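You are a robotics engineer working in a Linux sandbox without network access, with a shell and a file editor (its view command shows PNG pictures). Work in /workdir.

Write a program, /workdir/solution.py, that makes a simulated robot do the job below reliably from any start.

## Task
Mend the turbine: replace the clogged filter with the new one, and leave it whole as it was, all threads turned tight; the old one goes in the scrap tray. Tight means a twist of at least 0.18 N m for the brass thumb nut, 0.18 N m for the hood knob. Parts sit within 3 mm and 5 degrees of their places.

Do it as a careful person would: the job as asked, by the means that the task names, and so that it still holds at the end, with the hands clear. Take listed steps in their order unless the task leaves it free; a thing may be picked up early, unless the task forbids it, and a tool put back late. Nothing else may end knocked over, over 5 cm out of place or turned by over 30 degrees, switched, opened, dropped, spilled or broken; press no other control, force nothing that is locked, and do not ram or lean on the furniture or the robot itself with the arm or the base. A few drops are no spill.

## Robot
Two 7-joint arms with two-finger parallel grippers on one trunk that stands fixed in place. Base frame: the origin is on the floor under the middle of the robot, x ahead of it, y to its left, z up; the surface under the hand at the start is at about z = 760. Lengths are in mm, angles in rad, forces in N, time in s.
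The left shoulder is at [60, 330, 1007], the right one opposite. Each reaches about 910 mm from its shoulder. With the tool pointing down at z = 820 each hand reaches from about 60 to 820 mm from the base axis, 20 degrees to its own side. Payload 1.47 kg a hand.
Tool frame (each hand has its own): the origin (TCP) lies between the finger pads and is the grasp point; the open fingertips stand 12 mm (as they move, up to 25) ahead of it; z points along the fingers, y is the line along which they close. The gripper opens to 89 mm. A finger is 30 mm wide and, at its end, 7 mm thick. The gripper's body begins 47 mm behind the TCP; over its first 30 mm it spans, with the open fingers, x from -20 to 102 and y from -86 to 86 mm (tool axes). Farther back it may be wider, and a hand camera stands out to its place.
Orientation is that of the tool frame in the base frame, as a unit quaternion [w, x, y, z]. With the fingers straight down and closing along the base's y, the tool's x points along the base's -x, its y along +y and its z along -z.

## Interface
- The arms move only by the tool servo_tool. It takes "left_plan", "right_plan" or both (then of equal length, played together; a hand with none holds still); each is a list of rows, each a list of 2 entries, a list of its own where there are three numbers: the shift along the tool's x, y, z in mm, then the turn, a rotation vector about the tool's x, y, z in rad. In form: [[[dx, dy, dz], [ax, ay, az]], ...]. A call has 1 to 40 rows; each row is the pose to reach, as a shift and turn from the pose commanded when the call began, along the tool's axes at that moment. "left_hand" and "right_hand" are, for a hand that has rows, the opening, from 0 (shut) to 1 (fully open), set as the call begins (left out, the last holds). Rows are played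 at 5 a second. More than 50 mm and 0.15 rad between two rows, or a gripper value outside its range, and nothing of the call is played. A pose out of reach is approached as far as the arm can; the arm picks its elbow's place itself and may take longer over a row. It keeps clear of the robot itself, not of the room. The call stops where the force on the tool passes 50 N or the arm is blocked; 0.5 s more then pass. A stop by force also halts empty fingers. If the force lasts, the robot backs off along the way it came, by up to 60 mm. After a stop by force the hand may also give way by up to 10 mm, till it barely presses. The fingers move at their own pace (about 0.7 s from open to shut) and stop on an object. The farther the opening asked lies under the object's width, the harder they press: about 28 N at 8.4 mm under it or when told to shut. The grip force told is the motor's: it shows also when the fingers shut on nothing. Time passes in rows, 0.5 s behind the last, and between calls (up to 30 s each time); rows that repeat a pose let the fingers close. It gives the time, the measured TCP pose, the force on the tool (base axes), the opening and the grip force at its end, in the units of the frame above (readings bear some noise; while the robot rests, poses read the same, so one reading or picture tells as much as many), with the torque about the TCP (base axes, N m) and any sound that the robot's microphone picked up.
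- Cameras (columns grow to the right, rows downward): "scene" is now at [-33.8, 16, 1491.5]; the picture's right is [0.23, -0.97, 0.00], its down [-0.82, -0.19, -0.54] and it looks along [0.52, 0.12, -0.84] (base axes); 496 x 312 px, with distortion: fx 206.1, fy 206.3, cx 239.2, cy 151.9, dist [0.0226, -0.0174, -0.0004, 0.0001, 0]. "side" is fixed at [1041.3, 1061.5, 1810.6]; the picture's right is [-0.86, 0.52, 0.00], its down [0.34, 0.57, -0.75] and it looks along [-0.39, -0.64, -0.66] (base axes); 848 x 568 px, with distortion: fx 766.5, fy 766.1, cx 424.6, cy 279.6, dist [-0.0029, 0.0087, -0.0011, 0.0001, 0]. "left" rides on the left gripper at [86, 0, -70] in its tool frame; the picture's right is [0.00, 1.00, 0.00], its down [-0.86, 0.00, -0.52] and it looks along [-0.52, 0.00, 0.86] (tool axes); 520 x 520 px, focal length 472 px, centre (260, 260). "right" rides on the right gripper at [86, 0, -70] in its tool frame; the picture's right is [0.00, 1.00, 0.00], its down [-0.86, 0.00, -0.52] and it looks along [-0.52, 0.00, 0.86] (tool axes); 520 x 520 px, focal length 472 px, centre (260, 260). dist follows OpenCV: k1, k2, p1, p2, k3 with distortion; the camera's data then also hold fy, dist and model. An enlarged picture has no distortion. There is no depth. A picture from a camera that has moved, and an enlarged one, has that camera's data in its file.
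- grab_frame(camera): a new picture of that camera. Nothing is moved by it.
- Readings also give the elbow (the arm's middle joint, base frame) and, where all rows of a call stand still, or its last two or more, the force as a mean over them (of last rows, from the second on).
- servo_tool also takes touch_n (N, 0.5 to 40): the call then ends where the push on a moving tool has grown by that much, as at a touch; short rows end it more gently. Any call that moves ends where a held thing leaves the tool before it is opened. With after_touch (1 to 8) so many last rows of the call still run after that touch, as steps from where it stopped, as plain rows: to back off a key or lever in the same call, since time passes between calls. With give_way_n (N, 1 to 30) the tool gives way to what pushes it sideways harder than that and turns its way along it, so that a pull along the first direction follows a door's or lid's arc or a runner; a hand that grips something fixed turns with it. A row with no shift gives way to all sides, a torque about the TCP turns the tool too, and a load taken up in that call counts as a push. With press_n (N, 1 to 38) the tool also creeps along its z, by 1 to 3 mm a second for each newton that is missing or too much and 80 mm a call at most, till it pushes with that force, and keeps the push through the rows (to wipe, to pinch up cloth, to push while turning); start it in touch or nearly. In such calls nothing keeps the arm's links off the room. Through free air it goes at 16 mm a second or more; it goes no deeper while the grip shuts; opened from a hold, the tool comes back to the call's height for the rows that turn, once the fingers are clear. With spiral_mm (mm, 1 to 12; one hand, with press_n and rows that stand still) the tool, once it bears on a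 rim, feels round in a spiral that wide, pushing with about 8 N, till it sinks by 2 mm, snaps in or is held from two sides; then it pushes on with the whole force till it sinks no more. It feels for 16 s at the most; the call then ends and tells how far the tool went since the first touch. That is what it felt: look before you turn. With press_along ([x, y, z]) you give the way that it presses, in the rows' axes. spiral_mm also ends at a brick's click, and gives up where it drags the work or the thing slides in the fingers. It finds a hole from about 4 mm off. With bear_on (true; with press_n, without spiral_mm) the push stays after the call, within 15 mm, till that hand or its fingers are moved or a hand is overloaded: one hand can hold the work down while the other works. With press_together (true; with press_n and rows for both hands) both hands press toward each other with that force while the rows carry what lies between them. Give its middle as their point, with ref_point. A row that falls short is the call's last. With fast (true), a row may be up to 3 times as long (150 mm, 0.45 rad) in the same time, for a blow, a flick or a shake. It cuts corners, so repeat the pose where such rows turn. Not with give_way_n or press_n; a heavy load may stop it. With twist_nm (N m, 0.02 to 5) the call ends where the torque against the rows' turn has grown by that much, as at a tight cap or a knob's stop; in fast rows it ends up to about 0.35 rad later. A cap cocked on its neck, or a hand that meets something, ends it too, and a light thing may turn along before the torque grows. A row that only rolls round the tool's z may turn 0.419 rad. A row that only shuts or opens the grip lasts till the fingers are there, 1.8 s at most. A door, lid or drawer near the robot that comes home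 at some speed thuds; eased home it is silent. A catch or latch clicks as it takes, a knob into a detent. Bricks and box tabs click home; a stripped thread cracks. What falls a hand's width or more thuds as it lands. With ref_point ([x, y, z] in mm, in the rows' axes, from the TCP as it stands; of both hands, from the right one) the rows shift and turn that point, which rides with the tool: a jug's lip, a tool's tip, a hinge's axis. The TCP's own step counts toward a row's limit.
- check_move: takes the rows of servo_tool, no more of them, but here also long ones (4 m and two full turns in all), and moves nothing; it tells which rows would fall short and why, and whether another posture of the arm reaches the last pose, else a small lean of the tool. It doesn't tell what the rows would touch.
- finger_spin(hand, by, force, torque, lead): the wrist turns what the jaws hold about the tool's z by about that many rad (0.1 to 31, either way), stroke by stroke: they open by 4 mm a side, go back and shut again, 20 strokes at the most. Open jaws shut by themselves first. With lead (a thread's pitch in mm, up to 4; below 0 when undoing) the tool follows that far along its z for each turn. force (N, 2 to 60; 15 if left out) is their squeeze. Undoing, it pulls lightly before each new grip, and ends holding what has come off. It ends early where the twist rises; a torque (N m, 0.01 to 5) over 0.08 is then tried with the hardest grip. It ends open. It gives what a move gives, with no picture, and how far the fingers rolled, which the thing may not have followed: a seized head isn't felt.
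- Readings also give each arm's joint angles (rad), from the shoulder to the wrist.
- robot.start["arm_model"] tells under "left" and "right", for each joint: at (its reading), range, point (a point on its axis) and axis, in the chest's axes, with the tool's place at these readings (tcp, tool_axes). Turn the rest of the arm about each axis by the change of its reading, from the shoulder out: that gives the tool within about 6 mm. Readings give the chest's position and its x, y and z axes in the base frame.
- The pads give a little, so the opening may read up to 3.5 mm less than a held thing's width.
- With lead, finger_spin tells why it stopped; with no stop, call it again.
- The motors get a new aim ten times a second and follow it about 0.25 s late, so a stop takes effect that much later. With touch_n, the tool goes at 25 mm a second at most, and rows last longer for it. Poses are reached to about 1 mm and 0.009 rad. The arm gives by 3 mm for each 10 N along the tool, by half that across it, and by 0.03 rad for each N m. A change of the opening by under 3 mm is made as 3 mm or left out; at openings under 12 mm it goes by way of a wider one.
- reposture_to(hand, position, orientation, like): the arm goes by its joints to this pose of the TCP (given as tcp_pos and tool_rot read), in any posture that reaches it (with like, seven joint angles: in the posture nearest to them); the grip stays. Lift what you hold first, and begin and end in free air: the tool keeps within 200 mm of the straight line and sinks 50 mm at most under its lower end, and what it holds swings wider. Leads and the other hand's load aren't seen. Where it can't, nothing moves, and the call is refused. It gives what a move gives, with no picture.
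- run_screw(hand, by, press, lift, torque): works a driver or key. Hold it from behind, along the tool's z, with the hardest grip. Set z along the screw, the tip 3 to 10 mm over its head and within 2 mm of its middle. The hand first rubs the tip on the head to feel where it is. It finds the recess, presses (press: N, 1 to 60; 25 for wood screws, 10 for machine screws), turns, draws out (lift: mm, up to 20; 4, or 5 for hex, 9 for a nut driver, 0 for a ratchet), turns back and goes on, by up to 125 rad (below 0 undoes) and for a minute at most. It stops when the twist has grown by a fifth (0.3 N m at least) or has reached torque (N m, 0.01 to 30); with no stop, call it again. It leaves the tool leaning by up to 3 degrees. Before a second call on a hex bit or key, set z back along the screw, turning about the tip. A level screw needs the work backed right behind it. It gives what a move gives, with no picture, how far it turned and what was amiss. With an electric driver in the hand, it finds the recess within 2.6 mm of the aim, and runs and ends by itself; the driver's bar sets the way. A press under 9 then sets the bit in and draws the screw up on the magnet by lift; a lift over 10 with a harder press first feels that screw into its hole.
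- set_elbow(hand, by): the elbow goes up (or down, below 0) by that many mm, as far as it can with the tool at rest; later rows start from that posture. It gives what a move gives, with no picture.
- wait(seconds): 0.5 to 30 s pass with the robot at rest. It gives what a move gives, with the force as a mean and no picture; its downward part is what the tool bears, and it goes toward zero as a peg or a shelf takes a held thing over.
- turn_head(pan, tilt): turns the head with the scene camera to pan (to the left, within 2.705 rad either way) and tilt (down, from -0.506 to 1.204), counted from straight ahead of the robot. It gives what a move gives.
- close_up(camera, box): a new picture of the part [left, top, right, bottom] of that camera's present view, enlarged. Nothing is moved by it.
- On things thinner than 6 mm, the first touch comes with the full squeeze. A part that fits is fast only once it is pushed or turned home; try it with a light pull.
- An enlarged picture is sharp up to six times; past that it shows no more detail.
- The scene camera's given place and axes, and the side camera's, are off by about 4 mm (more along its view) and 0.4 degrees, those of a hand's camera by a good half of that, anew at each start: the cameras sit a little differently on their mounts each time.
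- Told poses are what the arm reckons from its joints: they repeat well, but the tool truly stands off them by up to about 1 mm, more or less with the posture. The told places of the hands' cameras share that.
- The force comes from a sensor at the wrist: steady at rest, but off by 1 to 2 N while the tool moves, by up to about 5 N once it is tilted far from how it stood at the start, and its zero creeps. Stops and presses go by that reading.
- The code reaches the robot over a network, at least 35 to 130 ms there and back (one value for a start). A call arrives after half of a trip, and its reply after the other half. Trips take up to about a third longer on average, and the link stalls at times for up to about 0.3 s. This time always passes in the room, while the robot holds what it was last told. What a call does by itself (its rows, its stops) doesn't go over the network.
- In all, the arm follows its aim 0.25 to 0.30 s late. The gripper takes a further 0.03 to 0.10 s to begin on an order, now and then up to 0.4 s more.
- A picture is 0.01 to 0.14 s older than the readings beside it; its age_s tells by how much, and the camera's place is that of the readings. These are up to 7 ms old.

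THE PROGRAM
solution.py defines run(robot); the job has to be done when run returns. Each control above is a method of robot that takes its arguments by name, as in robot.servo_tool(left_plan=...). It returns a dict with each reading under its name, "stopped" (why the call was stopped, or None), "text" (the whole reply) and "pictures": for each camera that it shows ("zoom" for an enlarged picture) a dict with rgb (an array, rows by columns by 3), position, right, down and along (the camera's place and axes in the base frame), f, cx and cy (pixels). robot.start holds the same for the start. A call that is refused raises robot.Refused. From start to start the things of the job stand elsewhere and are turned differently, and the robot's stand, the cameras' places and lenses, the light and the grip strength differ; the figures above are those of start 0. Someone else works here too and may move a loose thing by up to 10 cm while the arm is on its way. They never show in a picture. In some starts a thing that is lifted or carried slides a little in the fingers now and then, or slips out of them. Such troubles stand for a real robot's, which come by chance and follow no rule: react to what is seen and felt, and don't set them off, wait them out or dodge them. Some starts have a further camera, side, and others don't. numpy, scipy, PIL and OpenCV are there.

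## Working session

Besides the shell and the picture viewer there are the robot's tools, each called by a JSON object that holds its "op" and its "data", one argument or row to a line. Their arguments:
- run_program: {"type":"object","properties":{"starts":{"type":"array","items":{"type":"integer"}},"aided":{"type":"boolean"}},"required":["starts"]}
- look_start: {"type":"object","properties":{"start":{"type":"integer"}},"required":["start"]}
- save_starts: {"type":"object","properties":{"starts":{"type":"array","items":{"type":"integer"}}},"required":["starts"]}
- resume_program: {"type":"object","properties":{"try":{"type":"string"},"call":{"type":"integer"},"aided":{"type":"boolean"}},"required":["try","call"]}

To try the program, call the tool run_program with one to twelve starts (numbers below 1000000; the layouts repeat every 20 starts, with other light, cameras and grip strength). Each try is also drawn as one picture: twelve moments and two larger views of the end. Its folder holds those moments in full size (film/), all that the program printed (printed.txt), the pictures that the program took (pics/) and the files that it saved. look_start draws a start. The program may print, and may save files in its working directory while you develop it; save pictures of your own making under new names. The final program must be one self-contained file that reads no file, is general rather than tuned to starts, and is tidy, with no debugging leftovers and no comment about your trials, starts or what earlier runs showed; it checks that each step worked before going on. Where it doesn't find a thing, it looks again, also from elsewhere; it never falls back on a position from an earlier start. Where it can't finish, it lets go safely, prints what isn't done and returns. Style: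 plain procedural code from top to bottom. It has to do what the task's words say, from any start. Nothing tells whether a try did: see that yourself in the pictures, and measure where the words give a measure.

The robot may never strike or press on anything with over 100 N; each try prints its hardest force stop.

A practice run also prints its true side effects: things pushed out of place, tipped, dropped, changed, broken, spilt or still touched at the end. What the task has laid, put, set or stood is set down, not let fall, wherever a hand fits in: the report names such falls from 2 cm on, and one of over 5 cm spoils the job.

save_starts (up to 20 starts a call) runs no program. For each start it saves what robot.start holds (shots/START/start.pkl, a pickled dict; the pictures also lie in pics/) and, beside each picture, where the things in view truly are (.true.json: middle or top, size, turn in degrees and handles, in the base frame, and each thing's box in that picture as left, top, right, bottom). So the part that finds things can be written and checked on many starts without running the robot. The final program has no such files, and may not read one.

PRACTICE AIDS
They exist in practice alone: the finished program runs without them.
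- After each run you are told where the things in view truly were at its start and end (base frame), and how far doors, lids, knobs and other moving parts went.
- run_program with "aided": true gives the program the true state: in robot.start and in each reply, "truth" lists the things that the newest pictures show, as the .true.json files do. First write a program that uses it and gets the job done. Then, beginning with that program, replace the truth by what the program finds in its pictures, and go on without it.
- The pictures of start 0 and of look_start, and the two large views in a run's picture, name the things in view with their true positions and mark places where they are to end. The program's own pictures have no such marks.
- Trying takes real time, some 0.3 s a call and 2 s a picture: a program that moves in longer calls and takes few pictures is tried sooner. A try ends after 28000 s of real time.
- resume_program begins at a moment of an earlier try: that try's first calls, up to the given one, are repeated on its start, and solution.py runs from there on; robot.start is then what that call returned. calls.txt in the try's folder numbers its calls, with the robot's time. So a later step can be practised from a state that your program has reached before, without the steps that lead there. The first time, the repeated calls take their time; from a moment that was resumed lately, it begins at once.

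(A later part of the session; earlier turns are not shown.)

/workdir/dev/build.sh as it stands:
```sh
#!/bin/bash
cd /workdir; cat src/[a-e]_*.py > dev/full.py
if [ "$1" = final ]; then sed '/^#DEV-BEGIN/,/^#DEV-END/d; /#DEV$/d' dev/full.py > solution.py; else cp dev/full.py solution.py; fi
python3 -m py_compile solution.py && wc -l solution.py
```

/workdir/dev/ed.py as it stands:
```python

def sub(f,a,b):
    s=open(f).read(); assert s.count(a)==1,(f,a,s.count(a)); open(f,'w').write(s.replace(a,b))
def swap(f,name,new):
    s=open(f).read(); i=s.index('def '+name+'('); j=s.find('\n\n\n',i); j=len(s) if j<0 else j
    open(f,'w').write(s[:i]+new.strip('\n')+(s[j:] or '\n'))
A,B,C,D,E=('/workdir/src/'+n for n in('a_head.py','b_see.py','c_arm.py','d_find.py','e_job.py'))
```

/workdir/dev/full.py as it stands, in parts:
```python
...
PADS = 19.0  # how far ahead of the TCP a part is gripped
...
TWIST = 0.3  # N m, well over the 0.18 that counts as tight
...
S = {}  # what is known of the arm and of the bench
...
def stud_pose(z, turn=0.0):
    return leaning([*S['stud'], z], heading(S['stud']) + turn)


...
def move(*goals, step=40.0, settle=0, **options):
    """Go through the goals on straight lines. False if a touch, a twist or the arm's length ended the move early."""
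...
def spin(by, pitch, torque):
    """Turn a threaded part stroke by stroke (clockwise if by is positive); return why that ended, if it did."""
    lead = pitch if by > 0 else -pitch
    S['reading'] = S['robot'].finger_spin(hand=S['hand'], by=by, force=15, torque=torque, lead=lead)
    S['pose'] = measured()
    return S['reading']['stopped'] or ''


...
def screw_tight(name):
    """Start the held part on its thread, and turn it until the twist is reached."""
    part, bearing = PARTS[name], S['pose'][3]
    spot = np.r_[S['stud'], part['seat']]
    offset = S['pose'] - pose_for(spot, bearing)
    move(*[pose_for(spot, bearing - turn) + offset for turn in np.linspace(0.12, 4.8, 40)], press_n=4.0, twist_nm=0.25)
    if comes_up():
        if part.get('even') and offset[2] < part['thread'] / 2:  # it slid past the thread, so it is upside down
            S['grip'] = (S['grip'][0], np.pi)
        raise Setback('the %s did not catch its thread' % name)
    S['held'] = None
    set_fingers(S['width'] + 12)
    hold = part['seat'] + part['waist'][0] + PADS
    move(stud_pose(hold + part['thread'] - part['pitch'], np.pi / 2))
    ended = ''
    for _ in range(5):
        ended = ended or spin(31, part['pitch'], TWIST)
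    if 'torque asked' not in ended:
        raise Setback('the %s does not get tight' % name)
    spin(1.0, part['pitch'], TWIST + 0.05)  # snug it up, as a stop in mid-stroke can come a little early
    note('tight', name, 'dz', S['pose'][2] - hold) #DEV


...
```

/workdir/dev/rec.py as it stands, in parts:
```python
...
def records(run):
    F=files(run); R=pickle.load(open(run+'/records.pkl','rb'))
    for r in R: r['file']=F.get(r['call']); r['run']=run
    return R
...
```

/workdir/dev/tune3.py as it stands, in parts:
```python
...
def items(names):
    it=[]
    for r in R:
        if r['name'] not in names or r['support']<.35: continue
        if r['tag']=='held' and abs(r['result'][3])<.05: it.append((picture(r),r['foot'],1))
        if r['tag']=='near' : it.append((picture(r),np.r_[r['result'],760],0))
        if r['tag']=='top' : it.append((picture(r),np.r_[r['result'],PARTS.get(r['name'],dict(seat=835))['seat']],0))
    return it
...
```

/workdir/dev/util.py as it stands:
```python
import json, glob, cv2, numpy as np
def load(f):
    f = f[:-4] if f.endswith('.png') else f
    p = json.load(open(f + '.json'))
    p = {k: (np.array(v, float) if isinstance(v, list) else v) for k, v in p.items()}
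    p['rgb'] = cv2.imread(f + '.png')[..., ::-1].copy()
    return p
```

```bash
cd /workdir && grep -H NOTICED runs/054_*/log.txt | cut -c1-200; python3 dev/summ.py '054_*' | cut -c1-330; cat > /tmp/a.py <<'E'
import sys; sys.path.insert(0,'/workdir/dev')
from rec import *
for tag in('watch','other'):
    same={};diff=[]
    for run in sorted(glob.glob('/workdir/runs/054_*')):
        for r in records(run):
            if r['tag']==tag:
                d=np.linalg.norm(r['result'][:2]-r['near'][:2])
                if d<=12: same.setdefault(r['name'],[]).append((r['support'],d))
                else: diff.append((round(r['support'],2),run[-8:],r['call'],r['name'],round(d)))
    print(tag)
    for n,v in same.items(): v=np.array(v); print('  ',n,len(v),np.percentile(v[:,0],[0,10,50]).round(2),'d',np.percentile(v[:,1],[50,100]).round(1))
    print('  diff',len(diff),sorted(diff)[::-1][:12])
E
python3 /tmp/a.py
```

```text
runs/054_start167/log.txt:#156 630s NOTICED hood [ 566.68 -428.1   809.77    0.      0.  ] [ 521.82 -387.92  809.5     0.      0.  ]
054_start161 case 0.48 case#13; tip 0.47 tip#160; calib 0.68 knob#19; top 0.55 hood#65; watch 0.57 plate#141; held 0.58 hood#74; tray 0.48 tray#148; scrapped 0.74 old filter#155; far 0.43 plate#199; other 0.00 hood#168; near 0.60 hood#263; check 0.44 case#296;
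    held knob 297 [1.7 0.4 0.4] -0.05 0.66
054_start162 case 0.57 case#36; tip 0.52 tip#133; calib 0.67 knob#17; top 0.56 hood#282; watch 0.56 plate#140; held 0.60 hood#74; tray 0.48 tray#147; scrapped 0.75 old filter#154; far 0.57 plate#196; other 0.00 hood#167; near 0.62 hood#262; check 0.46 case#269;
    held knob 54 [ 0.3 -0.3  0.4] -0.05 0.72
054_start163 case 0.56 case#13; tip 0.52 tip#133; calib 0.66 knob#19; top 0.55 hood#286; watch 0.52 plate#140; held 0.54 hood#74; tray 0.47 tray#147; scrapped 0.76 old filter#154; far 0.44 plate#196; other 0.00 nut#167; near 0.00 nut#226; check 0.50 case#299;
    held knob 300 [-2.9 -0.5  0.2] -0.01 0.68
    moved nut 229 [ 524.1 -503.8  767.1    0.     2.3] [ 482.3 -588.8  766.4    0.     0. ]
054_start164 case 0.49 case#13; tip 0.46 tip#132; calib 0.67 knob#21; top 0.59 hood#65; watch 0.53 plate#179; held 0.53 hood#90; tray 0.54 tray#186; scrapped 0.70 old filter#193; far 0.61 plate#235; other 0.00 hood#235; near 0.60 hood#302; check 0.47 case#335;
       #72 289s servo {'touch_n': 10.0} [574.8, 70.6, 986.3] j 0.3 0.4 0.3 1.5 -0.1 1.3 0.1 F [0.0, -0.1, 0.1] Tz -0.01 w 4.0 stopped in row 11 (left hand): the held thing left the tool; the commanded pos
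    #72 289s SETBACK the hood slipped from the fingers
       #143 641s servo {'touch_n': 10.0} [574.9, 70.1, 974.5] j 0.3 0.4 0.3 1.6 -0.1 1.2 0.1 F [-0.2, -0.1, -0.3] Tz -0.02 w 0.0 stopped in row 16 (left hand): the held thing left the tool; the commanded 
    #143 641s SETBACK the plate slipped from the fingers
    #247 813s touch plate True dz 17.73 [-0.49 -0.35]
       #248 816s servo {'press_n': 8.0, 'spiral_mm': 3.0} [574.3, 70.9, 913.3] j 0.3 0.4 0.2 1.7 -0.1 1.1 0.1 F [-0.5, -0.1, 0.4] Tz -0.01 w 22.9 stopped in row 1 (left hand): it sank and bears again, or 
    #286 1043s tight nut dz 5.3
    #346 1295s tight knob dz 2.6
054_start166 case 0.55 case#13; tip 0.48 tip#226; calib 0.66 knob#19; top 0.56 hood#65; watch 0.11 hood#115; held 0.59 hood#74; tray 0.52 tray#147; scrapped 0.71 old filter#154; far 0.53 plate#202; other 0.00 knob#202; near 0.51 new filter#169; check 0.47 case#305;
    held nut 101 [-0.7  0.2  5.2] -0.02 0.73
    held nut 245 [ 2.8 -0.3 -2.5] -0.00 0.79
    #103 514s set down nut [ 431.19 -452.37  760.  ] dz 2.31 tilt 0.0
    #180 646s touch new filter True dz 2.18 [0.58 0.44]
       #181 663s servo {'press_n': 8.0, 'spiral_mm': 3.0} [470.6, -30.6, 898.5] j -1.6 -0.3 2.2 2.0 0.3 0.9 -0.2 F [4.5, -2.1, 9.6] Tz -0.06 w 56.1  {'the right tool went since the first touch': [-2.3, 0.
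    #183 665s touch new filter True dz 2.28 [-1.32  0.94]
       #184 676s servo {'press_n': 8.0, 'spiral_mm': 3.0} [473.4, -30.1, 897.6] j -1.6 -0.3 2.2 2.0 0.3 1.0 -0.2 F [0.0, -0.5, 1.0] Tz -0.01 w 56.1 stopped in row 1 (right hand): it sank and bears again, 
    #216 737s touch plate True dz 11.31 [0.51 0.26]
       #217 744s servo {'press_n': 8.0, 'spiral_mm': 3.0} [475.2, -29.4, 913.5] j -1.6 -0.4 2.1 1.9 0.4 1.1 -0.3 F [-0.4, -0.2, 1.3] Tz 0.01 w 23.9 stopped in row 1 (right hand): it sank and bears again, 
054_start167 case 0.56 case#328; tip 0.50 tip#205; calib 0.67 knob#17; top 0.54 hood#299; watch 0.56 hood#156; held 0.52 hood#74; tray 0.46 tray#165; scrapped 0.75 old filter#172; far 0.46 plate#214; other 0.00 nut#185; near 0.61 hood#279; check 0.48 case#312;
    held plate 225 [ 1.1 -0.9  7.5] 0.00 0.63
       #121 576s servo {'touch_n': 10.0} [525.8, -79.7, 948.9] j 0.0 0.2 0.5 1.8 -0.1 1.1 0.1 F [0.5, 0.4, -0.2] Tz 0.01 w 5.8 stopped in row 11 (right hand): the held thing left the tool; the commanded p
    #121 576s SETBACK the plate slipped from the fingers
054_start169 case 0.55 case#13; tip 0.50 tip#190; calib 0.66 knob#33; top 0.54 hood#65; watch 0.52 plate#143; held 0.55 hood#74; tray 0.47 tray#150; scrapped 0.74 old filter#157; far 0.45 plate#199; other 0.00 hood#170; near 0.60 hood#263; check 0.46 case#296;
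054_start170 case 0.58 case#13; tip 0.52 tip#258; calib 0.66 knob#19; top 0.55 hood#287; watch 0.09 old filter#262; held 0.58 hood#74; tray 0.53 tray#147; scrapped 0.74 old filter#154; far 0.47 plate#201; other 0.00 knob#196; near 0.22 plate#198; check 0.47 case#274;
    held nut 102 [ 1.5 -0.2 -2.5] 0.01 0.71
    moved plate 196 [ 456.6 -386.7  766.2    0.    -3.1] [ 329.7 -283.4  767.     3.1    0. ]
054_start174 case 0.61 case#36; tip 0.52 tip#188; calib 0.66 knob#19; top 0.57 hood#65; watch 0.28 hood#221; held 0.57 hood#74; tray 0.49 tray#148; scrapped 0.75 old filter#155; far 0.52 plate#197; other 0.00 hood#168; near 0.61 hood#263; check 0.47 case#296;
    held plate 125 [-2.9  0.   0.3] 0.00 0.63
    held nut 236 [ 3.1  0.9 -0.5] -0.00 0.68
054_start175 case 0.55 case#13; tip 0.50 tip#253; calib 0.66 knob#19; top 0.51 plate#219; watch 0.21 plate#162; held 0.57 hood#74; tray 0.48 tray#146; scrapped 0.72 old filter#153; far 0.58 plate#195; other 0.00 hood#166; near 0.62 plate#197; check 0.49 case#295;
    #207 717s touch plate True dz 17.63 [0.27 0.04]
       #208 726s servo {'press_n': 8.0, 'spiral_mm': 3.0} [625.9, -80.7, 913.2] j 0.2 0.6 0.3 1.5 -0.2 1.1 0.1 F [0.4, 0.7, 0.5] Tz -0.04 w 22.8 stopped in row 1 (right hand): it sank and bears again, or 
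    #246 954s tight nut dz 2.9
054_start178 case 0.55 case#36; tip 0.51 tip#258; calib 0.62 knob#23; top 0.53 hood#287; watch 0.46 plate#143; held 0.54 hood#74; tray 0.52 tray#150; scrapped 0.71 old filter#157; far 0.69 plate#199; other 0.00 hood#170; near 0.64 hood#267; check 0.48 case#300;
    held knob 54 [0.7 0.5 3.7] 0.00 0.70
    #211 717s touch plate True dz 17.6 [-0.09  0.39]
       #212 727s servo {'press_n': 8.0, 'spiral_mm': 3.0} [574.7, 120.5, 912.2] j 0.2 0.3 0.2 1.8 -0.1 1.0 0.1 F [0.6, 0.3, 1.0] Tz 0.02 w 22.8 stopped in row 1 (left hand): it sank and bears again, or is
054_start5045 case 0.45 case#13; tip 0.45 tip#111; calib 0.66 knob#19; top 0.53 hood#286; watch 0.58 plate#164; held 0.57 hood#74; tray 0.50 tray#148; scrapped 0.74 old filter#155; far 0.50 plate#197; other 0.00 hood#168; near 0.62 hood#266; check 0.47 case#299;
    held nut 102 [1.5 0.5 5.7] -0.01 0.74
    #210 711s touch plate True dz 17.32 [-0.11 -0.32]
       #211 720s servo {'press_n': 8.0, 'spiral_mm': 3.0} [474.2, -31.0, 912.5] j -1.8 -0.2 2.4 2.0 0.2 1.0 -0.1 F [-1.7, -0.9, 0.9] Tz -0.01 w 23.2 stopped in row 1 (right hand): it sank and bears again,
watch
   new filter 63 [0.71 0.72 0.73] d [0.5 1.1]
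   knob 99 [0.68 0.68 0.74] d [2.3 3.7]
   hood 66 [0.28 0.63 0.65] d [2.1 4.9]
   nut 50 [0.64 0.73 0.78] d [3.  5.4]
   plate 22 [0.46 0.52 0.56] d [3.3 6.1]
   old filter 58 [0.75 0.77 0.78] d [1.8 2.5]
  diff 12 [(np.float64(0.56), 'start167', 156, 'hood', 60), (np.float64(0.37), 'start175', 115, 'hood', 21), (np.float64(0.33), 'start175', 221, 'hood', 21), (np.float64(0.33), 'start175', 190, 'hood', 21), (np.float64(0.31), 'start175', 160, 'hood', 22), (np.float64(0.29), 'start175', 137, 'hood', 21), (np.float64(0.24), 'start175', 88, 'hood', 62), (np.float64(0.22), 'start175', 139, 'plate', 128), (np.float64(0.21), 'start175', 162, 'plate', 119), (np.float64(0.11), 'start170', 288, 'old filter', 136), (np.float64(0.11), 'start166', 115, 'hood', 104), (np.float64(0.09), 'start170', 262, 'old filter', 138)]
other
   knob 39 [0.35 0.66 0.72] d [0.8 3.8]
   hood 23 [0.57 0.61 0.68] d [1.1 5. ]
   nut 14 [0.12 0.6  0.79] d [1.  2.4]
   old filter 37 [0.38 0.53 0.7 ] d [0.9 3.3]
  diff 74 [(np.float64(0.36), 'start175', 166, 'knob', 108), (np.float64(0.31), 'start174', 168, 'knob', 30), (np.float64(0.3), 'start178', 199, 'old filter', 46), (np.float64(0.29), 'start175', 225, 'knob', 14), (np.float64(0.25), 'start178', 229, 'old filter', 48), (np.float64(0.25), 'start170', 167, 'plate', 90), (np.float64(0.25), 'start169', 170, 'knob', 106), (np.float64(0.24), 'start166', 167, 'plate', 100), (np.float64(0.24), 'start166', 167, 'hood', 107), (np.float64(0.23), 'start163', 264, 'old filter', 27), (np.float64(0.22), 'start170', 291, 'old filter', 39), (np.float64(0.22), 'start169', 287, 'old filter', 33)]
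```

```bash
cd /workdir && awk '/#27[0-9] /,/#296 /' runs/054_start164/log.txt | grep -v tilt | cut -c1-420; echo; grep -H -E 'tight' runs/05[34]_*/log.txt | grep -v servo | grep -v finge | awk '{print $1,$4,$6}' | sed 's/runs.//; s/.log.txt:#[0-9]*//' | paste - - ; grep -h 'top nut' runs/054_*/log.txt | cut -c1-100
```

```text
   #270 848s servo {'touch_n': 4.0} [461.4, -147.8, 786.5] j 0.6 0.8 0.3 1.5 -0.3 0.9 0.1 F [-0.1, -0.1, -0.1] Tz 0.0 w 41.2  
   #271 850s servo  [461.5, -147.9, 786.9] j 0.6 0.8 0.3 1.5 -0.3 0.9 0.1 F [-0.4, 0.0, 0.9] Tz 0.0 w 27.5  
   #272 850s servo  [461.1, -147.6, 804.4] j 0.6 0.7 0.3 1.5 -0.2 0.9 0.1 F [-0.3, -0.2, -0.7] Tz -0.01 w 27.5  
   #273 857s servo  [574.8, 70.5, 984.7] j 0.7 0.4 -0.2 1.5 0.1 1.3 2.3 F [-0.3, -0.2, -0.7] Tz -0.01 w 27.2  
#274 857s check case pic 274 [574.34  71.15   0.  ] support 0.59 
#275 857s held nut pic 275 [ 0.67 -0.42  0.01  0.01] support 0.68 
   #276 859s servo  [575.4, 70.2, 974.2] j 0.7 0.4 -0.2 1.5 0.1 1.2 2.3 F [-0.5, 0.0, -0.6] Tz 0.0 w 27.2  
   #277 864s servo {'touch_n': 3.0} [575.3, 70.2, 933.5] j 0.7 0.4 -0.2 1.6 0.1 1.1 2.3 F [-0.5, 0.3, 0.2] Tz 0.0 w 26.8 stopped in row 23 (left hand): the force on the tool changed by as much as was asked; the commanded pose now lies on the 
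#277 864s touch nut True dz -0.01 [-0.27  0.16]
   #278 873s servo {'press_n': 4.0, 'twist_nm': 0.25} [575.4, 70.5, 932.4] j 0.1 0.4 0.5 1.6 -0.2 1.1 -2.3 F [-0.5, 0.8, 3.7] Tz 0.02 w 26.8  
   #279 875s servo {'touch_n': 5.0} [575.4, 70.5, 932.4] j 0.1 0.4 0.5 1.6 -0.2 1.1 -2.3 F [0.1, 0.2, -0.8] Tz -0.03 w 26.8 stopped in row 7 (left hand): the force on the tool changed by as much as was asked; the commanded pose now lies on the  
   #280 876s servo  [575.4, 70.5, 932.4] j 0.1 0.4 0.5 1.6 -0.2 1.1 -2.3 F [0.0, 0.1, -0.2] Tz -0.03 w 26.8  
   #281 876s servo  [575.4, 70.5, 932.5] j 0.1 0.4 0.5 1.6 -0.2 1.1 -2.3 F [-0.1, 0.0, 0.0] Tz -0.01 w 39.2  
   #282 883s servo  [575.0, 71.0, 932.4] j 0.5 0.4 -0.1 1.6 0.0 1.1 1.5 F [-0.2, 0.1, -0.1] Tz 0.0 w 39.2  
   #283 947s finge {'by': 31, 'force': 15, 'torque': 0.3, 'lead': 1.25} [575.1, 70.5, 931.3] j -0.2 0.5 0.9 1.6 -0.4 1.2 -3.1 F [-0.2, -0.1, -0.2] Tz -0.01 w 41.9  {'fingers rolled': 20.595, 'strokes': 7}
   #284 1006s finge {'by': 31, 'force': 15, 'torque': 0.3, 'lead': 1.25} [575.4, 70.4, 930.2] j -0.2 0.5 0.9 1.6 -0.4 1.2 -3.1 F [-0.3, 0.1, 0.0] Tz -0.01 w 42.5  {'fingers rolled': 15.708, 'strokes': 6}
   #285 1030s finge {'by': 31, 'force': 15, 'torque': 0.3, 'lead': 1.25} [575.3, 70.7, 929.9] j -0.0 0.5 0.6 1.6 -0.3 1.1 -1.7 F [-0.5, 0.1, -0.1] Tz -0.01 w 40.9 the twist at the wrist rose to the torque asked for {'fingers rolled': 2.217, 'strokes': 3}
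   #286 1043s finge {'by': 1.0, 'force': 15, 'torque': 0.35, 'lead': 1.25} [574.9, 70.5, 929.8] j -0.1 0.5 0.6 1.6 -0.3 1.2 -2.2 F [-0.1, -0.2, 0.2] Tz -0.01 w 42.5 the twist at the wrist rose to the torque asked for {'fingers rolled': 0.349, 'strokes': 2}
#286 1043s tight nut dz 5.3
   #287 1044s servo  [575.0, 70.5, 929.8] j -0.1 0.5 0.6 1.6 -0.3 1.2 -2.2 F [0.2, -0.2, 0.0] Tz -0.01 w 56.3  
   #288 1046s servo {'touch_n': 8.0} [574.8, 70.6, 954.8] j -0.1 0.4 0.7 1.6 -0.3 1.2 -2.2 F [-0.2, 0.1, 0.0] Tz 0.0 w 56.3  
   #289 1047s servo  [574.7, 70.7, 954.9] j -0.1 0.4 0.7 1.6 -0.3 1.2 -2.2 F [0.0, 0.2, -0.2] Tz 0.0 w 88.7  
   #290 1052s servo  [574.7, 70.4, 1045.1] j 0.2 0.4 0.3 1.4 -0.1 1.4 0.1 F [-0.4, 0.1, 0.1] Tz 0.0 w 88.7  
#291 1052s case case pic 291 [576.03  69.65  -0.  ] support 0.7 
   #292 1054s servo  [575.7, 70.1, 995.2] j 0.2 0.4 0.3 1.5 -0.1 1.3 0.1 F [-0.1, 0.0, 0.0] Tz -0.01 w 88.7  
#293 1054s tip tip pic 293 [575.01  70.29 942.  ] support 0.52 
   #294 1056s servo  [575.0, 69.7, 994.6] j 0.2 0.4 0.3 1.5 -0.1 1.3 0.1 F [0.0, 0.0, -0.2] Tz -0.01 w 88.7  
#295 1056s top nut pic 295 [575.05  70.29 898.75] support 0.65 

053_start153 nut 0.8	053_start153 knob 0.1
053_start5003 nut 0.1	053_start5003 knob 0.7
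053_start5005 nut 0.7	053_start5005 knob 0.5
053_start5017 nut 0.7	053_start5017 knob 0.2
053_start5018 nut 2.4	053_start5018 knob -1.0
053_start5025 nut -0.5	053_start5025 knob 1.8
053_start5031 nut 1.2	053_start5031 knob -0.2
053_start5045 nut 1.3	053_start5045 knob 0.4
053_start5046 nut -0.1	053_start5046 knob 1.2
053_start5062 nut 3.1	053_start5062 knob 3.4
053_start5072 nut 0.8	053_start5072 knob 0.8
053_start5079 nut 1.4	053_start5079 knob -0.9
054_start161 nut 0.7	054_start161 knob -0.5
054_start162 nut 0.4	054_start162 knob -0.6
054_start163 nut 0.9	054_start163 knob 1.8
054_start164 nut 5.3	054_start164 knob 2.6
054_start166 nut -1.0	054_start166 knob 0.9
054_start167 nut 1.6	054_start167 knob 1.9
054_start169 nut 0.5	054_start169 knob -0.9
054_start170 nut 1.6	054_start170 knob 0.3
054_start174 nut -0.1	054_start174 knob 1.5
054_start175 nut 2.9	054_start175 knob 1.3
054_start178 nut 0.9	054_start178 knob -0.3
054_start5045 nut 0.5	054_start5045 knob -0.2
#85 320s top nut pic 85 [524.65  70.94 900.62] support 0.71 
#256 1080s top nut pic 256 [524.57  70.97 899.75] support 0.7 
#85 320s top nut pic 85 [526.74  71.04 900.5 ] support 0.7 
#255 992s top nut pic 255 [526.92  70.91 899.66] support 0.67 
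#85 317s top nut pic 85 [577.03 -80.93 900.75] support 0.69 
#259 990s top nut pic 259 [576.93 -80.61 899.97] support 0.67 
#102 340s top nut pic 102 [575.45  70.36 900.03] support 0.66 
#295 1056s top nut pic 295 [575.05  70.29 898.75] support 0.65 
#85 308s top nut pic 85 [474.62 -29.45 901.09] support 0.7 
#265 992s top nut pic 265 [474.48 -29.9  899.59] support 0.68 
#85 319s top nut pic 85 [525.94 -78.17 899.81] support 0.67 
#272 1021s top nut pic 272 [526.08 -77.83 899.41] support 0.67 
#85 318s top nut pic 85 [525.65  19.78 900.59] support 0.7 
#256 985s top nut pic 256 [525.23  19.84 899.22] support 0.66 
#85 311s top nut pic 85 [476.61 119.65 900.66] support 0.69 
#260 968s top nut pic 260 [476.42 119.63 899.22] support 0.66 
#85 315s top nut pic 85 [524.94 -28.48 901.03] support 0.7 
#256 981s top nut pic 256 [524.99 -28.51 899.41] support 0.67 
#85 322s top nut pic 85 [626.13 -81.53 900.84] support 0.68 
#255 967s top nut pic 255 [626.02 -81.25 899.75] support 0.67 
#85 311s top nut pic 85 [575.24 120.28 900.44] support 0.66 
#260 970s top nut pic 260 [575.   120.31 899.47] support 0.63 
#85 308s top nut pic 85 [474.96 -30.26 900.81] support 0.69 
#259 969s top nut pic 259 [474.88 -30.62 899.62] support 0.66 
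```

```bash
cd /workdir && cat > /tmp/e.py <<'E'
import sys; sys.path.insert(0,'/workdir/dev')
from ed import *
sub(E,'''    hold = part['seat'] + part['waist'][0] + PADS
    move(stud_pose(hold + part['thread'] - part['pitch'], np.pi / 2))
    ended = ''
    for _ in range(5):
        ended = ended or spin(31, part['pitch'], TWIST)
''','''    hold, to_go = part['seat'] + part['waist'][0] + PADS, part['thread'] - part['pitch']
    for _ in range(5):
        move(stud_pose(hold + max(to_go, 0), np.pi / 2))
        ended = spin(31, part['pitch'], TWIST)
        if ended:
            break
        to_go -= abs(S['reading']['fingers rolled']) * part['pitch'] / (2 * np.pi)
''')
E
python3 /tmp/e.py && dev/build.sh; grep -h finge runs/05[34]_*/log.txt | grep -v SETBACK | grep '^   #' | grep ' finge ' | grep -vc 'fingers rolled'; grep -h ' finge ' runs/054_start16[12]/log.txt | cut -c1-260
```

```text
1407 solution.py
0
   #46 84s finge {'by': -3, 'force': 15, 'torque': 0.45, 'lead': -1.0} [525.5, 69.3, 961.9] j 0.3 0.6 0.6 1.4 -0.3 1.3 -1.2 F [-0.1, 0.2, 0.0] Tz 0.0 w 44.0  {'fingers rolled': -3.002, 'strokes': 2}
   #47 146s finge {'by': -31, 'force': 15, 'torque': 0.08, 'lead': -1.0} [525.2, 70.0, 964.5] j 0.2 0.6 0.8 1.4 -0.4 1.3 -2.8 F [-0.1, 0.1, 0.0] Tz 0.0 w 44.0  {'fingers rolled': -14.137, 'strokes': 6}
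   #48 221s finge {'by': -31, 'force': 15, 'torque': 0.08, 'lead': -1.0} [525.1, 69.6, 967.2] j 0.2 0.6 0.7 1.4 -0.4 1.3 -2.8 F [-0.1, -0.1, 0.1] Tz 0.0 w 44.0  {'fingers rolled': -15.708, 'strokes': 6}
   #49 253s finge {'by': -31, 'force': 15, 'torque': 0.08, 'lead': -1.0} [525.5, 69.8, 973.5] j 0.2 0.6 0.7 1.3 -0.4 1.4 -2.8 F [-0.1, -0.2, -0.1] Tz 0.01 w 28.8 it has come off its thread and is still held {'fingers rolled': -6.283, 'strokes': 3}
   #93 343s finge {'by': -3, 'force': 15, 'torque': 0.45, 'lead': -1.25} [525.8, 69.1, 924.9] j 0.3 0.6 0.6 1.4 -0.4 1.2 -1.2 F [-0.1, -0.1, 0.2] Tz 0.0 w 41.2  {'fingers rolled': -3.002, 'strokes': 2}
   #94 418s finge {'by': -31, 'force': 15, 'torque': 0.08, 'lead': -1.25} [524.4, 69.6, 930.1] j 0.1 0.6 0.8 1.4 -0.5 1.2 -2.9 F [0.1, 0.0, 0.0] Tz 0.0 w 40.8  {'fingers rolled': -17.453, 'strokes': 7}
   #95 492s finge {'by': -31, 'force': 15, 'torque': 0.08, 'lead': -1.25} [525.1, 69.7, 932.9] j 0.2 0.6 0.7 1.4 -0.4 1.2 -2.8 F [0.0, 0.1, -0.4] Tz 0.0 w 40.8  {'fingers rolled': -15.533, 'strokes': 6}
   #96 557s finge {'by': -31, 'force': 15, 'torque': 0.08, 'lead': -1.25} [524.7, 69.6, 934.7] j 0.4 0.5 0.4 1.4 -0.2 1.2 -0.8 F [0.0, -0.1, -0.2] Tz 0.01 w 40.4  {'fingers rolled': -7.313, 'strokes': 7}
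   #97 565s finge {'by': -31, 'force': 15, 'torque': 0.08, 'lead': -1.25} [524.8, 70.1, 940.2] j 0.2 0.6 0.7 1.4 -0.4 1.3 -2.8 F [-0.1, -0.1, -0.9] Tz 0.0 w 27.2 it has come off its thread and is still held {'fingers rolled': -2.094, 'strokes': 2}
   #244 962s finge {'by': 31, 'force': 15, 'torque': 0.3, 'lead': 1.25} [525.1, 69.8, 928.5] j 0.8 0.5 -0.2 1.4 0.1 1.2 2.7 F [0.2, -0.2, -0.3] Tz 0.01 w 41.6  {'fingers rolled': 20.071, 'strokes': 7}
   #245 1022s finge {'by': 31, 'force': 15, 'torque': 0.3, 'lead': 1.25} [525.0, 69.8, 924.9] j 0.9 0.5 -0.2 1.5 0.1 1.2 2.7 F [0.3, -0.1, -0.1] Tz 0.02 w 42.0  {'fingers rolled': 15.708, 'strokes': 6}
   #246 1056s finge {'by': 31, 'force': 15, 'torque': 0.3, 'lead': 1.25} [525.1, 69.7, 924.9] j 0.8 0.5 -0.1 1.5 0.1 1.2 2.1 F [0.1, 0.1, -0.4] Tz 0.01 w 41.2 the twist at the wrist rose to the torque asked for {'fingers rolled': 2.67, 'strokes': 4}
   #247 1067s finge {'by': 1.0, 'force': 15, 'torque': 0.35, 'lead': 1.25} [525.0, 70.6, 925.2] j 0.8 0.5 -0.1 1.5 0.1 1.2 2.2 F [0.1, -0.2, -0.2] Tz 0.01 w 41.2 the twist at the wrist rose to the torque asked for {'fingers rolled': 0.0, 'strokes': 2}
   #305 1251s finge {'by': 31, 'force': 15, 'torque': 0.3, 'lead': 1.0} [525.1, 69.9, 962.8] j 0.8 0.5 -0.2 1.4 0.1 1.3 2.7 F [0.4, -0.1, -0.2] Tz 0.03 w 44.4  {'fingers rolled': 20.071, 'strokes': 7}
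   #306 1326s finge {'by': 31, 'force': 15, 'torque': 0.3, 'lead': 1.0} [525.2, 69.3, 960.7] j 0.4 0.5 0.4 1.4 -0.2 1.3 -0.6 F [0.1, 0.1, -0.3] Tz 0.03 w 44.8 the twist at the wrist rose to the torque asked for {'fingers rolled': 13.02, 'strokes': 8}
   #307 1338s finge {'by': 1.0, 'force': 15, 'torque': 0.35, 'lead': 1.0} [525.1, 69.8, 960.5] j 0.4 0.5 0.4 1.4 -0.2 1.3 -0.6 F [0.2, 0.2, -0.3] Tz 0.03 w 44.0 the twist at the wrist rose to the torque asked for {'fingers rolled': 0.0, 'strokes': 2}
   #46 86s finge {'by': -3, 'force': 15, 'torque': 0.45, 'lead': -1.0} [524.7, 70.7, 961.6] j 0.3 0.6 0.6 1.4 -0.3 1.3 -1.2 F [0.0, -0.4, 0.1] Tz 0.0 w 44.0  {'fingers rolled': -3.002, 'strokes': 2}
   #47 148s finge {'by': -31, 'force': 15, 'torque': 0.08, 'lead': -1.0} [524.7, 69.8, 963.7] j 0.2 0.6 0.7 1.4 -0.4 1.3 -2.8 F [0.0, 0.0, -0.2] Tz 0.0 w 44.0  {'fingers rolled': -14.137, 'strokes': 6}
   #48 222s finge {'by': -31, 'force': 15, 'torque': 0.08, 'lead': -1.0} [525.6, 70.1, 966.7] j 0.2 0.6 0.7 1.3 -0.4 1.3 -2.8 F [-0.6, -0.4, 0.0] Tz -0.01 w 44.0  {'fingers rolled': -15.708, 'strokes': 6}
   #49 253s finge {'by': -31, 'force': 15, 'torque': 0.08, 'lead': -1.0} [525.2, 70.2, 973.3] j 0.2 0.6 0.7 1.3 -0.4 1.4 -2.8 F [-0.7, -0.3, -0.2] Tz 0.0 w 28.8 it has come off its thread and is still held {'fingers rolled': -6.283, 'strokes': 3}
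   #93 342s finge {'by': -3, 'force': 15, 'torque': 0.45, 'lead': -1.25} [525.2, 70.0, 924.9] j 0.3 0.6 0.6 1.4 -0.3 1.2 -1.2 F [-0.4, -0.3, 0.2] Tz 0.01 w 41.2  {'fingers rolled': -3.002, 'strokes': 2}
   #94 418s finge {'by': -31, 'force': 15, 'torque': 0.08, 'lead': -1.25} [524.7, 69.8, 928.8] j 0.1 0.6 0.8 1.4 -0.5 1.2 -2.9 F [-0.2, -0.5, 0.1] Tz 0.01 w 40.8  {'fingers rolled': -17.453, 'strokes': 7}
   #95 491s finge {'by': -31, 'force': 15, 'torque': 0.08, 'lead': -1.25} [524.9, 70.0, 932.1] j 0.2 0.6 0.7 1.4 -0.4 1.3 -2.7 F [0.0, -0.8, -0.1] Tz 0.0 w 40.8  {'fingers rolled': -15.533, 'strokes': 6}
   #96 522s finge {'by': -31, 'force': 15, 'torque': 0.08, 'lead': -1.25} [524.6, 70.2, 938.9] j 0.2 0.6 0.7 1.4 -0.4 1.3 -2.7 F [-0.2, -0.7, -0.6] Tz -0.01 w 26.5 it has come off its thread and is still held {'fingers rolled': -6.283, 'strokes': 3}
   #243 881s finge {'by': 31, 'force': 15, 'torque': 0.3, 'lead': 1.25} [525.3, 70.0, 927.9] j 0.8 0.5 -0.2 1.4 0.1 1.2 2.7 F [0.3, -1.4, 0.3] Tz 0.0 w 42.0  {'fingers rolled': 20.071, 'strokes': 7}
   #244 942s finge {'by': 31, 'force': 15, 'torque': 0.3, 'lead': 1.25} [524.8, 70.0, 925.3] j 0.8 0.5 -0.2 1.5 0.1 1.1 2.7 F [0.4, -1.5, 0.4] Tz 0.0 w 42.5  {'fingers rolled': 15.708, 'strokes': 6}
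   #245 968s finge {'by': 31, 'force': 15, 'torque': 0.3, 'lead': 1.25} [524.8, 72.1, 924.7] j 0.8 0.5 -0.1 1.5 0.1 1.1 2.2 F [0.1, -1.3, 0.5] Tz -0.01 w 41.2 the twist at the wrist rose to the torque asked for {'fingers rolled': 2.67, 'strokes': 3}
   #246 979s finge {'by': 1.0, 'force': 15, 'torque': 0.35, 'lead': 1.25} [525.0, 72.1, 924.9] j 0.8 0.5 -0.1 1.5 0.1 1.2 2.2 F [0.1, -1.4, 0.6] Tz -0.01 w 41.2 the twist at the wrist rose to the torque asked for {'fingers rolled': 0.017, 'strokes': 2}
   #304 1164s finge {'by': 31, 'force': 15, 'torque': 0.3, 'lead': 1.0} [525.2, 70.2, 962.7] j 0.8 0.5 -0.2 1.4 0.1 1.3 2.7 F [-0.1, -1.5, 0.3] Tz 0.0 w 44.5  {'fingers rolled': 20.071, 'strokes': 7}
   #305 1230s finge {'by': 31, 'force': 15, 'torque': 0.3, 'lead': 1.0} [525.0, 70.2, 960.5] j 0.5 0.5 0.4 1.4 -0.2 1.3 -0.5 F [0.2, -1.4, 0.4] Tz 0.0 w 43.5 the twist at the wrist rose to the torque asked for {'fingers rolled': 13.02, 'strokes': 7}
   #306 1243s finge {'by': 1.0, 'force': 15, 'torque': 0.35, 'lead': 1.0} [525.2, 70.6, 960.4] j 0.5 0.5 0.3 1.4 -0.2 1.3 -0.4 F [-0.1, -1.6, 0.5] Tz -0.01 w 44.5 the twist at the wrist rose to the torque asked for {'fingers rolled': 0.506, 'strokes': 2}
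```

{"op": "run_program", "data": {
  "starts": [184,198,181,183,185,188,191,192,193,196,197,199]
}}

```text
start 184: the program ran to its end; ended at 1288 s after 341 calls; force stops 0; side effects: none; picture: runs/055_start184/film.png
truly, at the start (base frame, mm): new filter middle [452.0, 84.0, 782.0], turned -172.0 degrees; filter hood middle [575.0, 70.0, 884.0], turned -90.0 degrees; hood knob middle [575.0, 70.0, 942.0], turned -90.0 degrees; scrap tray top [590.0, -120.0, 764.0], turned -90.0 degrees
truly, at the end (base frame, mm): new filter middle [575.0, 70.0, 861.0], turned 148.0 degrees; filter hood middle [575.0, 70.0, 884.0], turned -90.0 degrees; hood knob middle [575.0, 70.0, 942.0], turned -60.0 degrees; clogged filter middle [593.0, -119.0, 786.0], turned -115.0 degrees; scrap tray top [590.0, -120.0, 764.0], turned -90.0 degrees
Setback: the fingers did not close on the plate
Done.

start 198: the program ran to its end; ended at 1235 s after 321 calls; force stops 0; side effects: none; picture: runs/055_start198/film.png
truly, at the start (base frame, mm): new filter middle [447.0, 224.0, 782.0], turned -1.0 degrees; filter hood middle [575.0, 120.0, 884.0], turned -90.0 degrees; hood knob middle [575.0, 120.0, 942.0], turned -90.0 degrees; scrap tray top [590.0, -70.0, 764.0], turned -90.0 degrees; spray turbine middle [575.0, 127.0, 851.0], turned -90.0 degrees
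truly, at the end (base frame, mm): new filter middle [575.0, 120.0, 861.0], turned -8.0 degrees; filter hood middle [575.0, 120.0, 884.0], turned -90.0 degrees; hood knob middle [575.0, 120.0, 942.0], turned -65.0 degrees; clogged filter middle [591.0, -70.0, 786.0], turned -128.0 degrees; scrap tray top [590.0, -70.0, 764.0], turned -90.0 degrees
Done.

start 181: the program ran to its end; ended at 1214 s after 318 calls; force stops 0; side effects: none; picture: runs/055_start181/film.png
truly, at the start (base frame, mm): new filter middle [409.0, 151.0, 782.0], turned -35.0 degrees; filter hood middle [525.0, 70.0, 884.0], turned -90.0 degrees; hood knob middle [525.0, 70.0, 942.0], turned -90.0 degrees; scrap tray top [540.0, -120.0, 764.0], turned -90.0 degrees; scrap tray middle [540.0, -120.0, 772.0], turned -90.0 degrees; spray turbine middle [525.0, 77.0, 851.0], turned -90.0 degrees
truly, at the end (base frame, mm): new filter middle [526.0, 70.0, 861.0], turned -105.0 degrees; filter hood middle [526.0, 70.0, 884.0], turned -94.0 degrees; hood knob middle [525.0, 70.0, 942.0], turned -61.0 degrees; clogged filter middle [540.0, -119.0, 786.0], turned -72.0 degrees; scrap tray top [540.0, -120.0, 764.0], turned -90.0 degrees; spray turbine leaflet middle [478.0, 423.0, 893.0], turned -93.0 degrees
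Setback: the nut slipped from the fingers
Done.

start 183: the program ran to its end; ended at 1270 s after 344 calls; force stops 0; side effects: none; picture: runs/055_start183/film.png
truly, at the start (base frame, mm): new filter middle [448.0, -63.0, 782.0], turned 114.0 degrees; filter hood middle [575.0, -80.0, 884.0], turned -90.0 degrees; hood knob middle [575.0, -80.0, 942.0], turned -90.0 degrees; scrap tray top [590.0, -270.0, 764.0], turned -90.0 degrees; spray turbine middle [575.0, -73.0, 851.0], turned -90.0 degrees; spray turbine leaflet middle [557.0, 321.0, 893.0], turned -82.0 degrees; rack pole middle [734.0, 118.0, 874.0], turned -152.0 degrees
truly, at the end (base frame, mm): new filter middle [575.0, -80.0, 861.0], turned 127.0 degrees; filter hood middle [576.0, -80.0, 884.0], turned -90.0 degrees; hood knob middle [575.0, -80.0, 942.0], turned -4.0 degrees; clogged filter middle [589.0, -268.0, 786.0], turned -64.0 degrees; scrap tray top [590.0, -270.0, 764.0], turned -90.0 degrees
Setback: the knob slipped from the fingers
Setback: the nut slipped from the fingers
Setback: the plate slipped from the fingers
Done.

start 185: the program ran to its end; ended at 1293 s after 328 calls; force stops 0; side effects: none; picture: runs/055_start185/film.png
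truly, at the start (base frame, mm): new filter middle [355.0, 54.0, 782.0], turned 122.0 degrees; filter hood middle [475.0, -30.0, 884.0], turned -90.0 degrees; hood knob middle [475.0, -30.0, 942.0], turned -90.0 degrees; scrap tray top [490.0, -220.0, 764.0], turned -90.0 degrees; rack pole middle [634.0, 168.0, 874.0], turned -152.0 degrees; spray turbine middle [475.0, -23.0, 851.0], turned -90.0 degrees; rack pole middle [648.0, -8.0, 874.0], turned 161.0 degrees; scrap tray middle [490.0, -220.0, 772.0], turned -90.0 degrees; spray turbine leaflet middle [463.0, 348.0, 893.0], turned -82.0 degrees
truly, at the end (base frame, mm): new filter middle [475.0, -30.0, 861.0], turned 151.0 degrees; filter hood middle [476.0, -30.0, 884.0], turned -88.0 degrees; hood knob middle [475.0, -30.0, 942.0], turned -19.0 degrees; clogged filter middle [489.0, -221.0, 786.0], turned -66.0 degrees; scrap tray top [490.0, -220.0, 764.0], turned -90.0 degrees; spray turbine leaflet middle [463.0, 348.0, 893.0], turned -82.0 degrees
Setback: the knob slipped from the fingers
Setback: the nut slipped from the fingers
Done.

start 188: the program ran to its end; ended at 1287 s after 329 calls; force stops 0; side effects: none; picture: runs/055_start188/film.png
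truly, at the start (base frame, mm): new filter middle [399.0, 109.0, 782.0], turned -42.0 degrees; filter hood middle [525.0, 20.0, 884.0], turned -90.0 degrees; hood knob middle [525.0, 20.0, 942.0], turned -90.0 degrees; scrap tray top [540.0, -170.0, 764.0], turned -90.0 degrees; spray turbine middle [525.0, 27.0, 851.0], turned -90.0 degrees; scrap tray middle [540.0, -170.0, 772.0], turned -90.0 degrees; rack pole middle [684.0, 218.0, 874.0], turned -152.0 degrees
truly, at the end (base frame, mm): new filter middle [524.0, 20.0, 861.0], turned -11.0 degrees; filter hood middle [525.0, 20.0, 884.0], turned -90.0 degrees; hood knob middle [524.0, 20.0, 942.0], turned -65.0 degrees; clogged filter middle [541.0, -168.0, 786.0], turned -73.0 degrees; scrap tray top [540.0, -170.0, 764.0], turned -90.0 degrees
Done.

start 191: the program ran to its end; ended at 1209 s after 316 calls; force stops 0; side effects: none; picture: runs/055_start191/film.png
truly, at the start (base frame, mm): new filter middle [462.0, -10.0, 782.0], turned 111.0 degrees; filter hood middle [575.0, -30.0, 884.0], turned -90.0 degrees; hood knob middle [575.0, -30.0, 942.0], turned -90.0 degrees; scrap tray top [590.0, -220.0, 764.0], turned -90.0 degrees; spray turbine middle [575.0, -23.0, 851.0], turned -90.0 degrees; spray turbine leaflet middle [575.0, 311.0, 893.0], turned -96.0 degrees
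truly, at the end (base frame, mm): new filter middle [575.0, -30.0, 861.0], turned -35.0 degrees; filter hood middle [575.0, -30.0, 884.0], turned -90.0 degrees; hood knob middle [575.0, -30.0, 942.0], turned -73.0 degrees; clogged filter middle [589.0, -219.0, 786.0], turned -63.0 degrees; scrap tray top [590.0, -220.0, 764.0], turned -90.0 degrees
Done.

start 192: the program ran to its end; ended at 1249 s after 318 calls; force stops 0; side effects: none; picture: runs/055_start192/film.png
truly, at the start (base frame, mm): new filter middle [406.0, 54.0, 782.0], turned -3.0 degrees; filter hood middle [525.0, 20.0, 884.0], turned -90.0 degrees; hood knob middle [525.0, 20.0, 942.0], turned -90.0 degrees; scrap tray top [540.0, -170.0, 764.0], turned -90.0 degrees; spray turbine middle [525.0, 27.0, 851.0], turned -90.0 degrees
truly, at the end (base frame, mm): new filter middle [525.0, 20.0, 861.0], turned 21.0 degrees; filter hood middle [525.0, 20.0, 884.0], turned 145.0 degrees; hood knob middle [525.0, 20.0, 942.0], turned -67.0 degrees; clogged filter middle [540.0, -169.0, 786.0], turned -74.0 degrees; scrap tray top [540.0, -170.0, 764.0], turned -90.0 degrees; spray turbine leaflet middle [491.0, 440.0, 893.0], turned -90.0 degrees
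Done.

start 193: the program ran to its end; ended at 1257 s after 324 calls; force stops 0; side effects: none; picture: runs/055_start193/film.png
truly, at the start (base frame, mm): new filter middle [453.0, 220.0, 782.0], turned 178.0 degrees; filter hood middle [475.0, 70.0, 884.0], turned -90.0 degrees; hood knob middle [475.0, 70.0, 942.0], turned -90.0 degrees; scrap tray top [490.0, -120.0, 764.0], turned -90.0 degrees; rack pole middle [634.0, 268.0, 874.0], turned -152.0 degrees; spray turbine leaflet middle [476.0, 480.0, 893.0], turned -94.0 degrees; spray turbine middle [475.0, 77.0, 851.0], turned -90.0 degrees; rack pole middle [648.0, 92.0, 874.0], turned 161.0 degrees
truly, at the end (base frame, mm): new filter middle [474.0, 70.0, 861.0], turned -56.0 degrees; filter hood middle [474.0, 70.0, 884.0], turned -91.0 degrees; hood knob middle [474.0, 70.0, 942.0], turned -60.0 degrees; clogged filter middle [492.0, -119.0, 786.0], turned -85.0 degrees; scrap tray top [490.0, -120.0, 764.0], turned -90.0 degrees; spray turbine leaflet middle [476.0, 480.0, 893.0], turned -94.0 degrees
Done.

start 196: the program ran to its end; ended at 1272 s after 344 calls; force stops 0; side effects: none; picture: runs/055_start196/film.png
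truly, at the start (base frame, mm): new filter middle [506.0, -10.0, 782.0], turned -23.0 degrees; filter hood middle [625.0, -30.0, 884.0], turned -90.0 degrees; hood knob middle [625.0, -30.0, 942.0], turned -90.0 degrees; scrap tray top [640.0, -220.0, 764.0], turned -90.0 degrees
truly, at the end (base frame, mm): new filter middle [625.0, -30.0, 861.0], turned -6.0 degrees; filter hood middle [626.0, -30.0, 884.0], turned -86.0 degrees; hood knob middle [625.0, -30.0, 942.0], turned -69.0 degrees; clogged filter middle [639.0, -220.0, 786.0], turned -62.0 degrees; scrap tray top [640.0, -220.0, 764.0], turned -90.0 degrees
Setback: the plate slipped from the fingers
Done.

start 197: the program ran to its end; ended at 1261 s after 317 calls; force stops 0; side effects: none; picture: runs/055_start197/film.png
truly, at the start (base frame, mm): new filter middle [462.0, 116.0, 782.0], turned -114.0 degrees; filter hood middle [525.0, -30.0, 884.0], turned -90.0 degrees; hood knob middle [525.0, -30.0, 942.0], turned -90.0 degrees; scrap tray top [540.0, -220.0, 764.0], turned -90.0 degrees
truly, at the end (base frame, mm): new filter middle [525.0, -31.0, 861.0], turned 21.0 degrees; filter hood middle [525.0, -30.0, 884.0], turned -90.0 degrees; hood knob middle [525.0, -30.0, 942.0], turned -74.0 degrees; clogged filter middle [539.0, -222.0, 786.0], turned -65.0 degrees; scrap tray top [540.0, -220.0, 764.0], turned -90.0 degrees; spray turbine leaflet middle [495.0, 381.0, 893.0], turned -90.0 degrees
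Done.

start 199: the program ran to its end; ended at 1225 s after 316 calls; force stops 0; side effects: none; picture: runs/055_start199/film.png
truly, at the start (base frame, mm): new filter middle [408.0, 113.0, 782.0], turned 32.0 degrees; filter hood middle [525.0, 70.0, 884.0], turned -90.0 degrees; hood knob middle [525.0, 70.0, 942.0], turned -90.0 degrees; scrap tray top [540.0, -120.0, 764.0], turned -90.0 degrees; spray turbine middle [525.0, 77.0, 851.0], turned -90.0 degrees
truly, at the end (base frame, mm): new filter middle [525.0, 70.0, 861.0], turned 77.0 degrees; filter hood middle [526.0, 70.0, 884.0], turned -90.0 degrees; hood knob middle [525.0, 70.0, 942.0], turned -64.0 degrees; clogged filter middle [538.0, -120.0, 786.0], turned -73.0 degrees; scrap tray top [540.0, -120.0, 764.0], turned -90.0 degrees; spray turbine leaflet middle [487.0, 423.0, 893.0], turned -96.0 degrees
Done.
```

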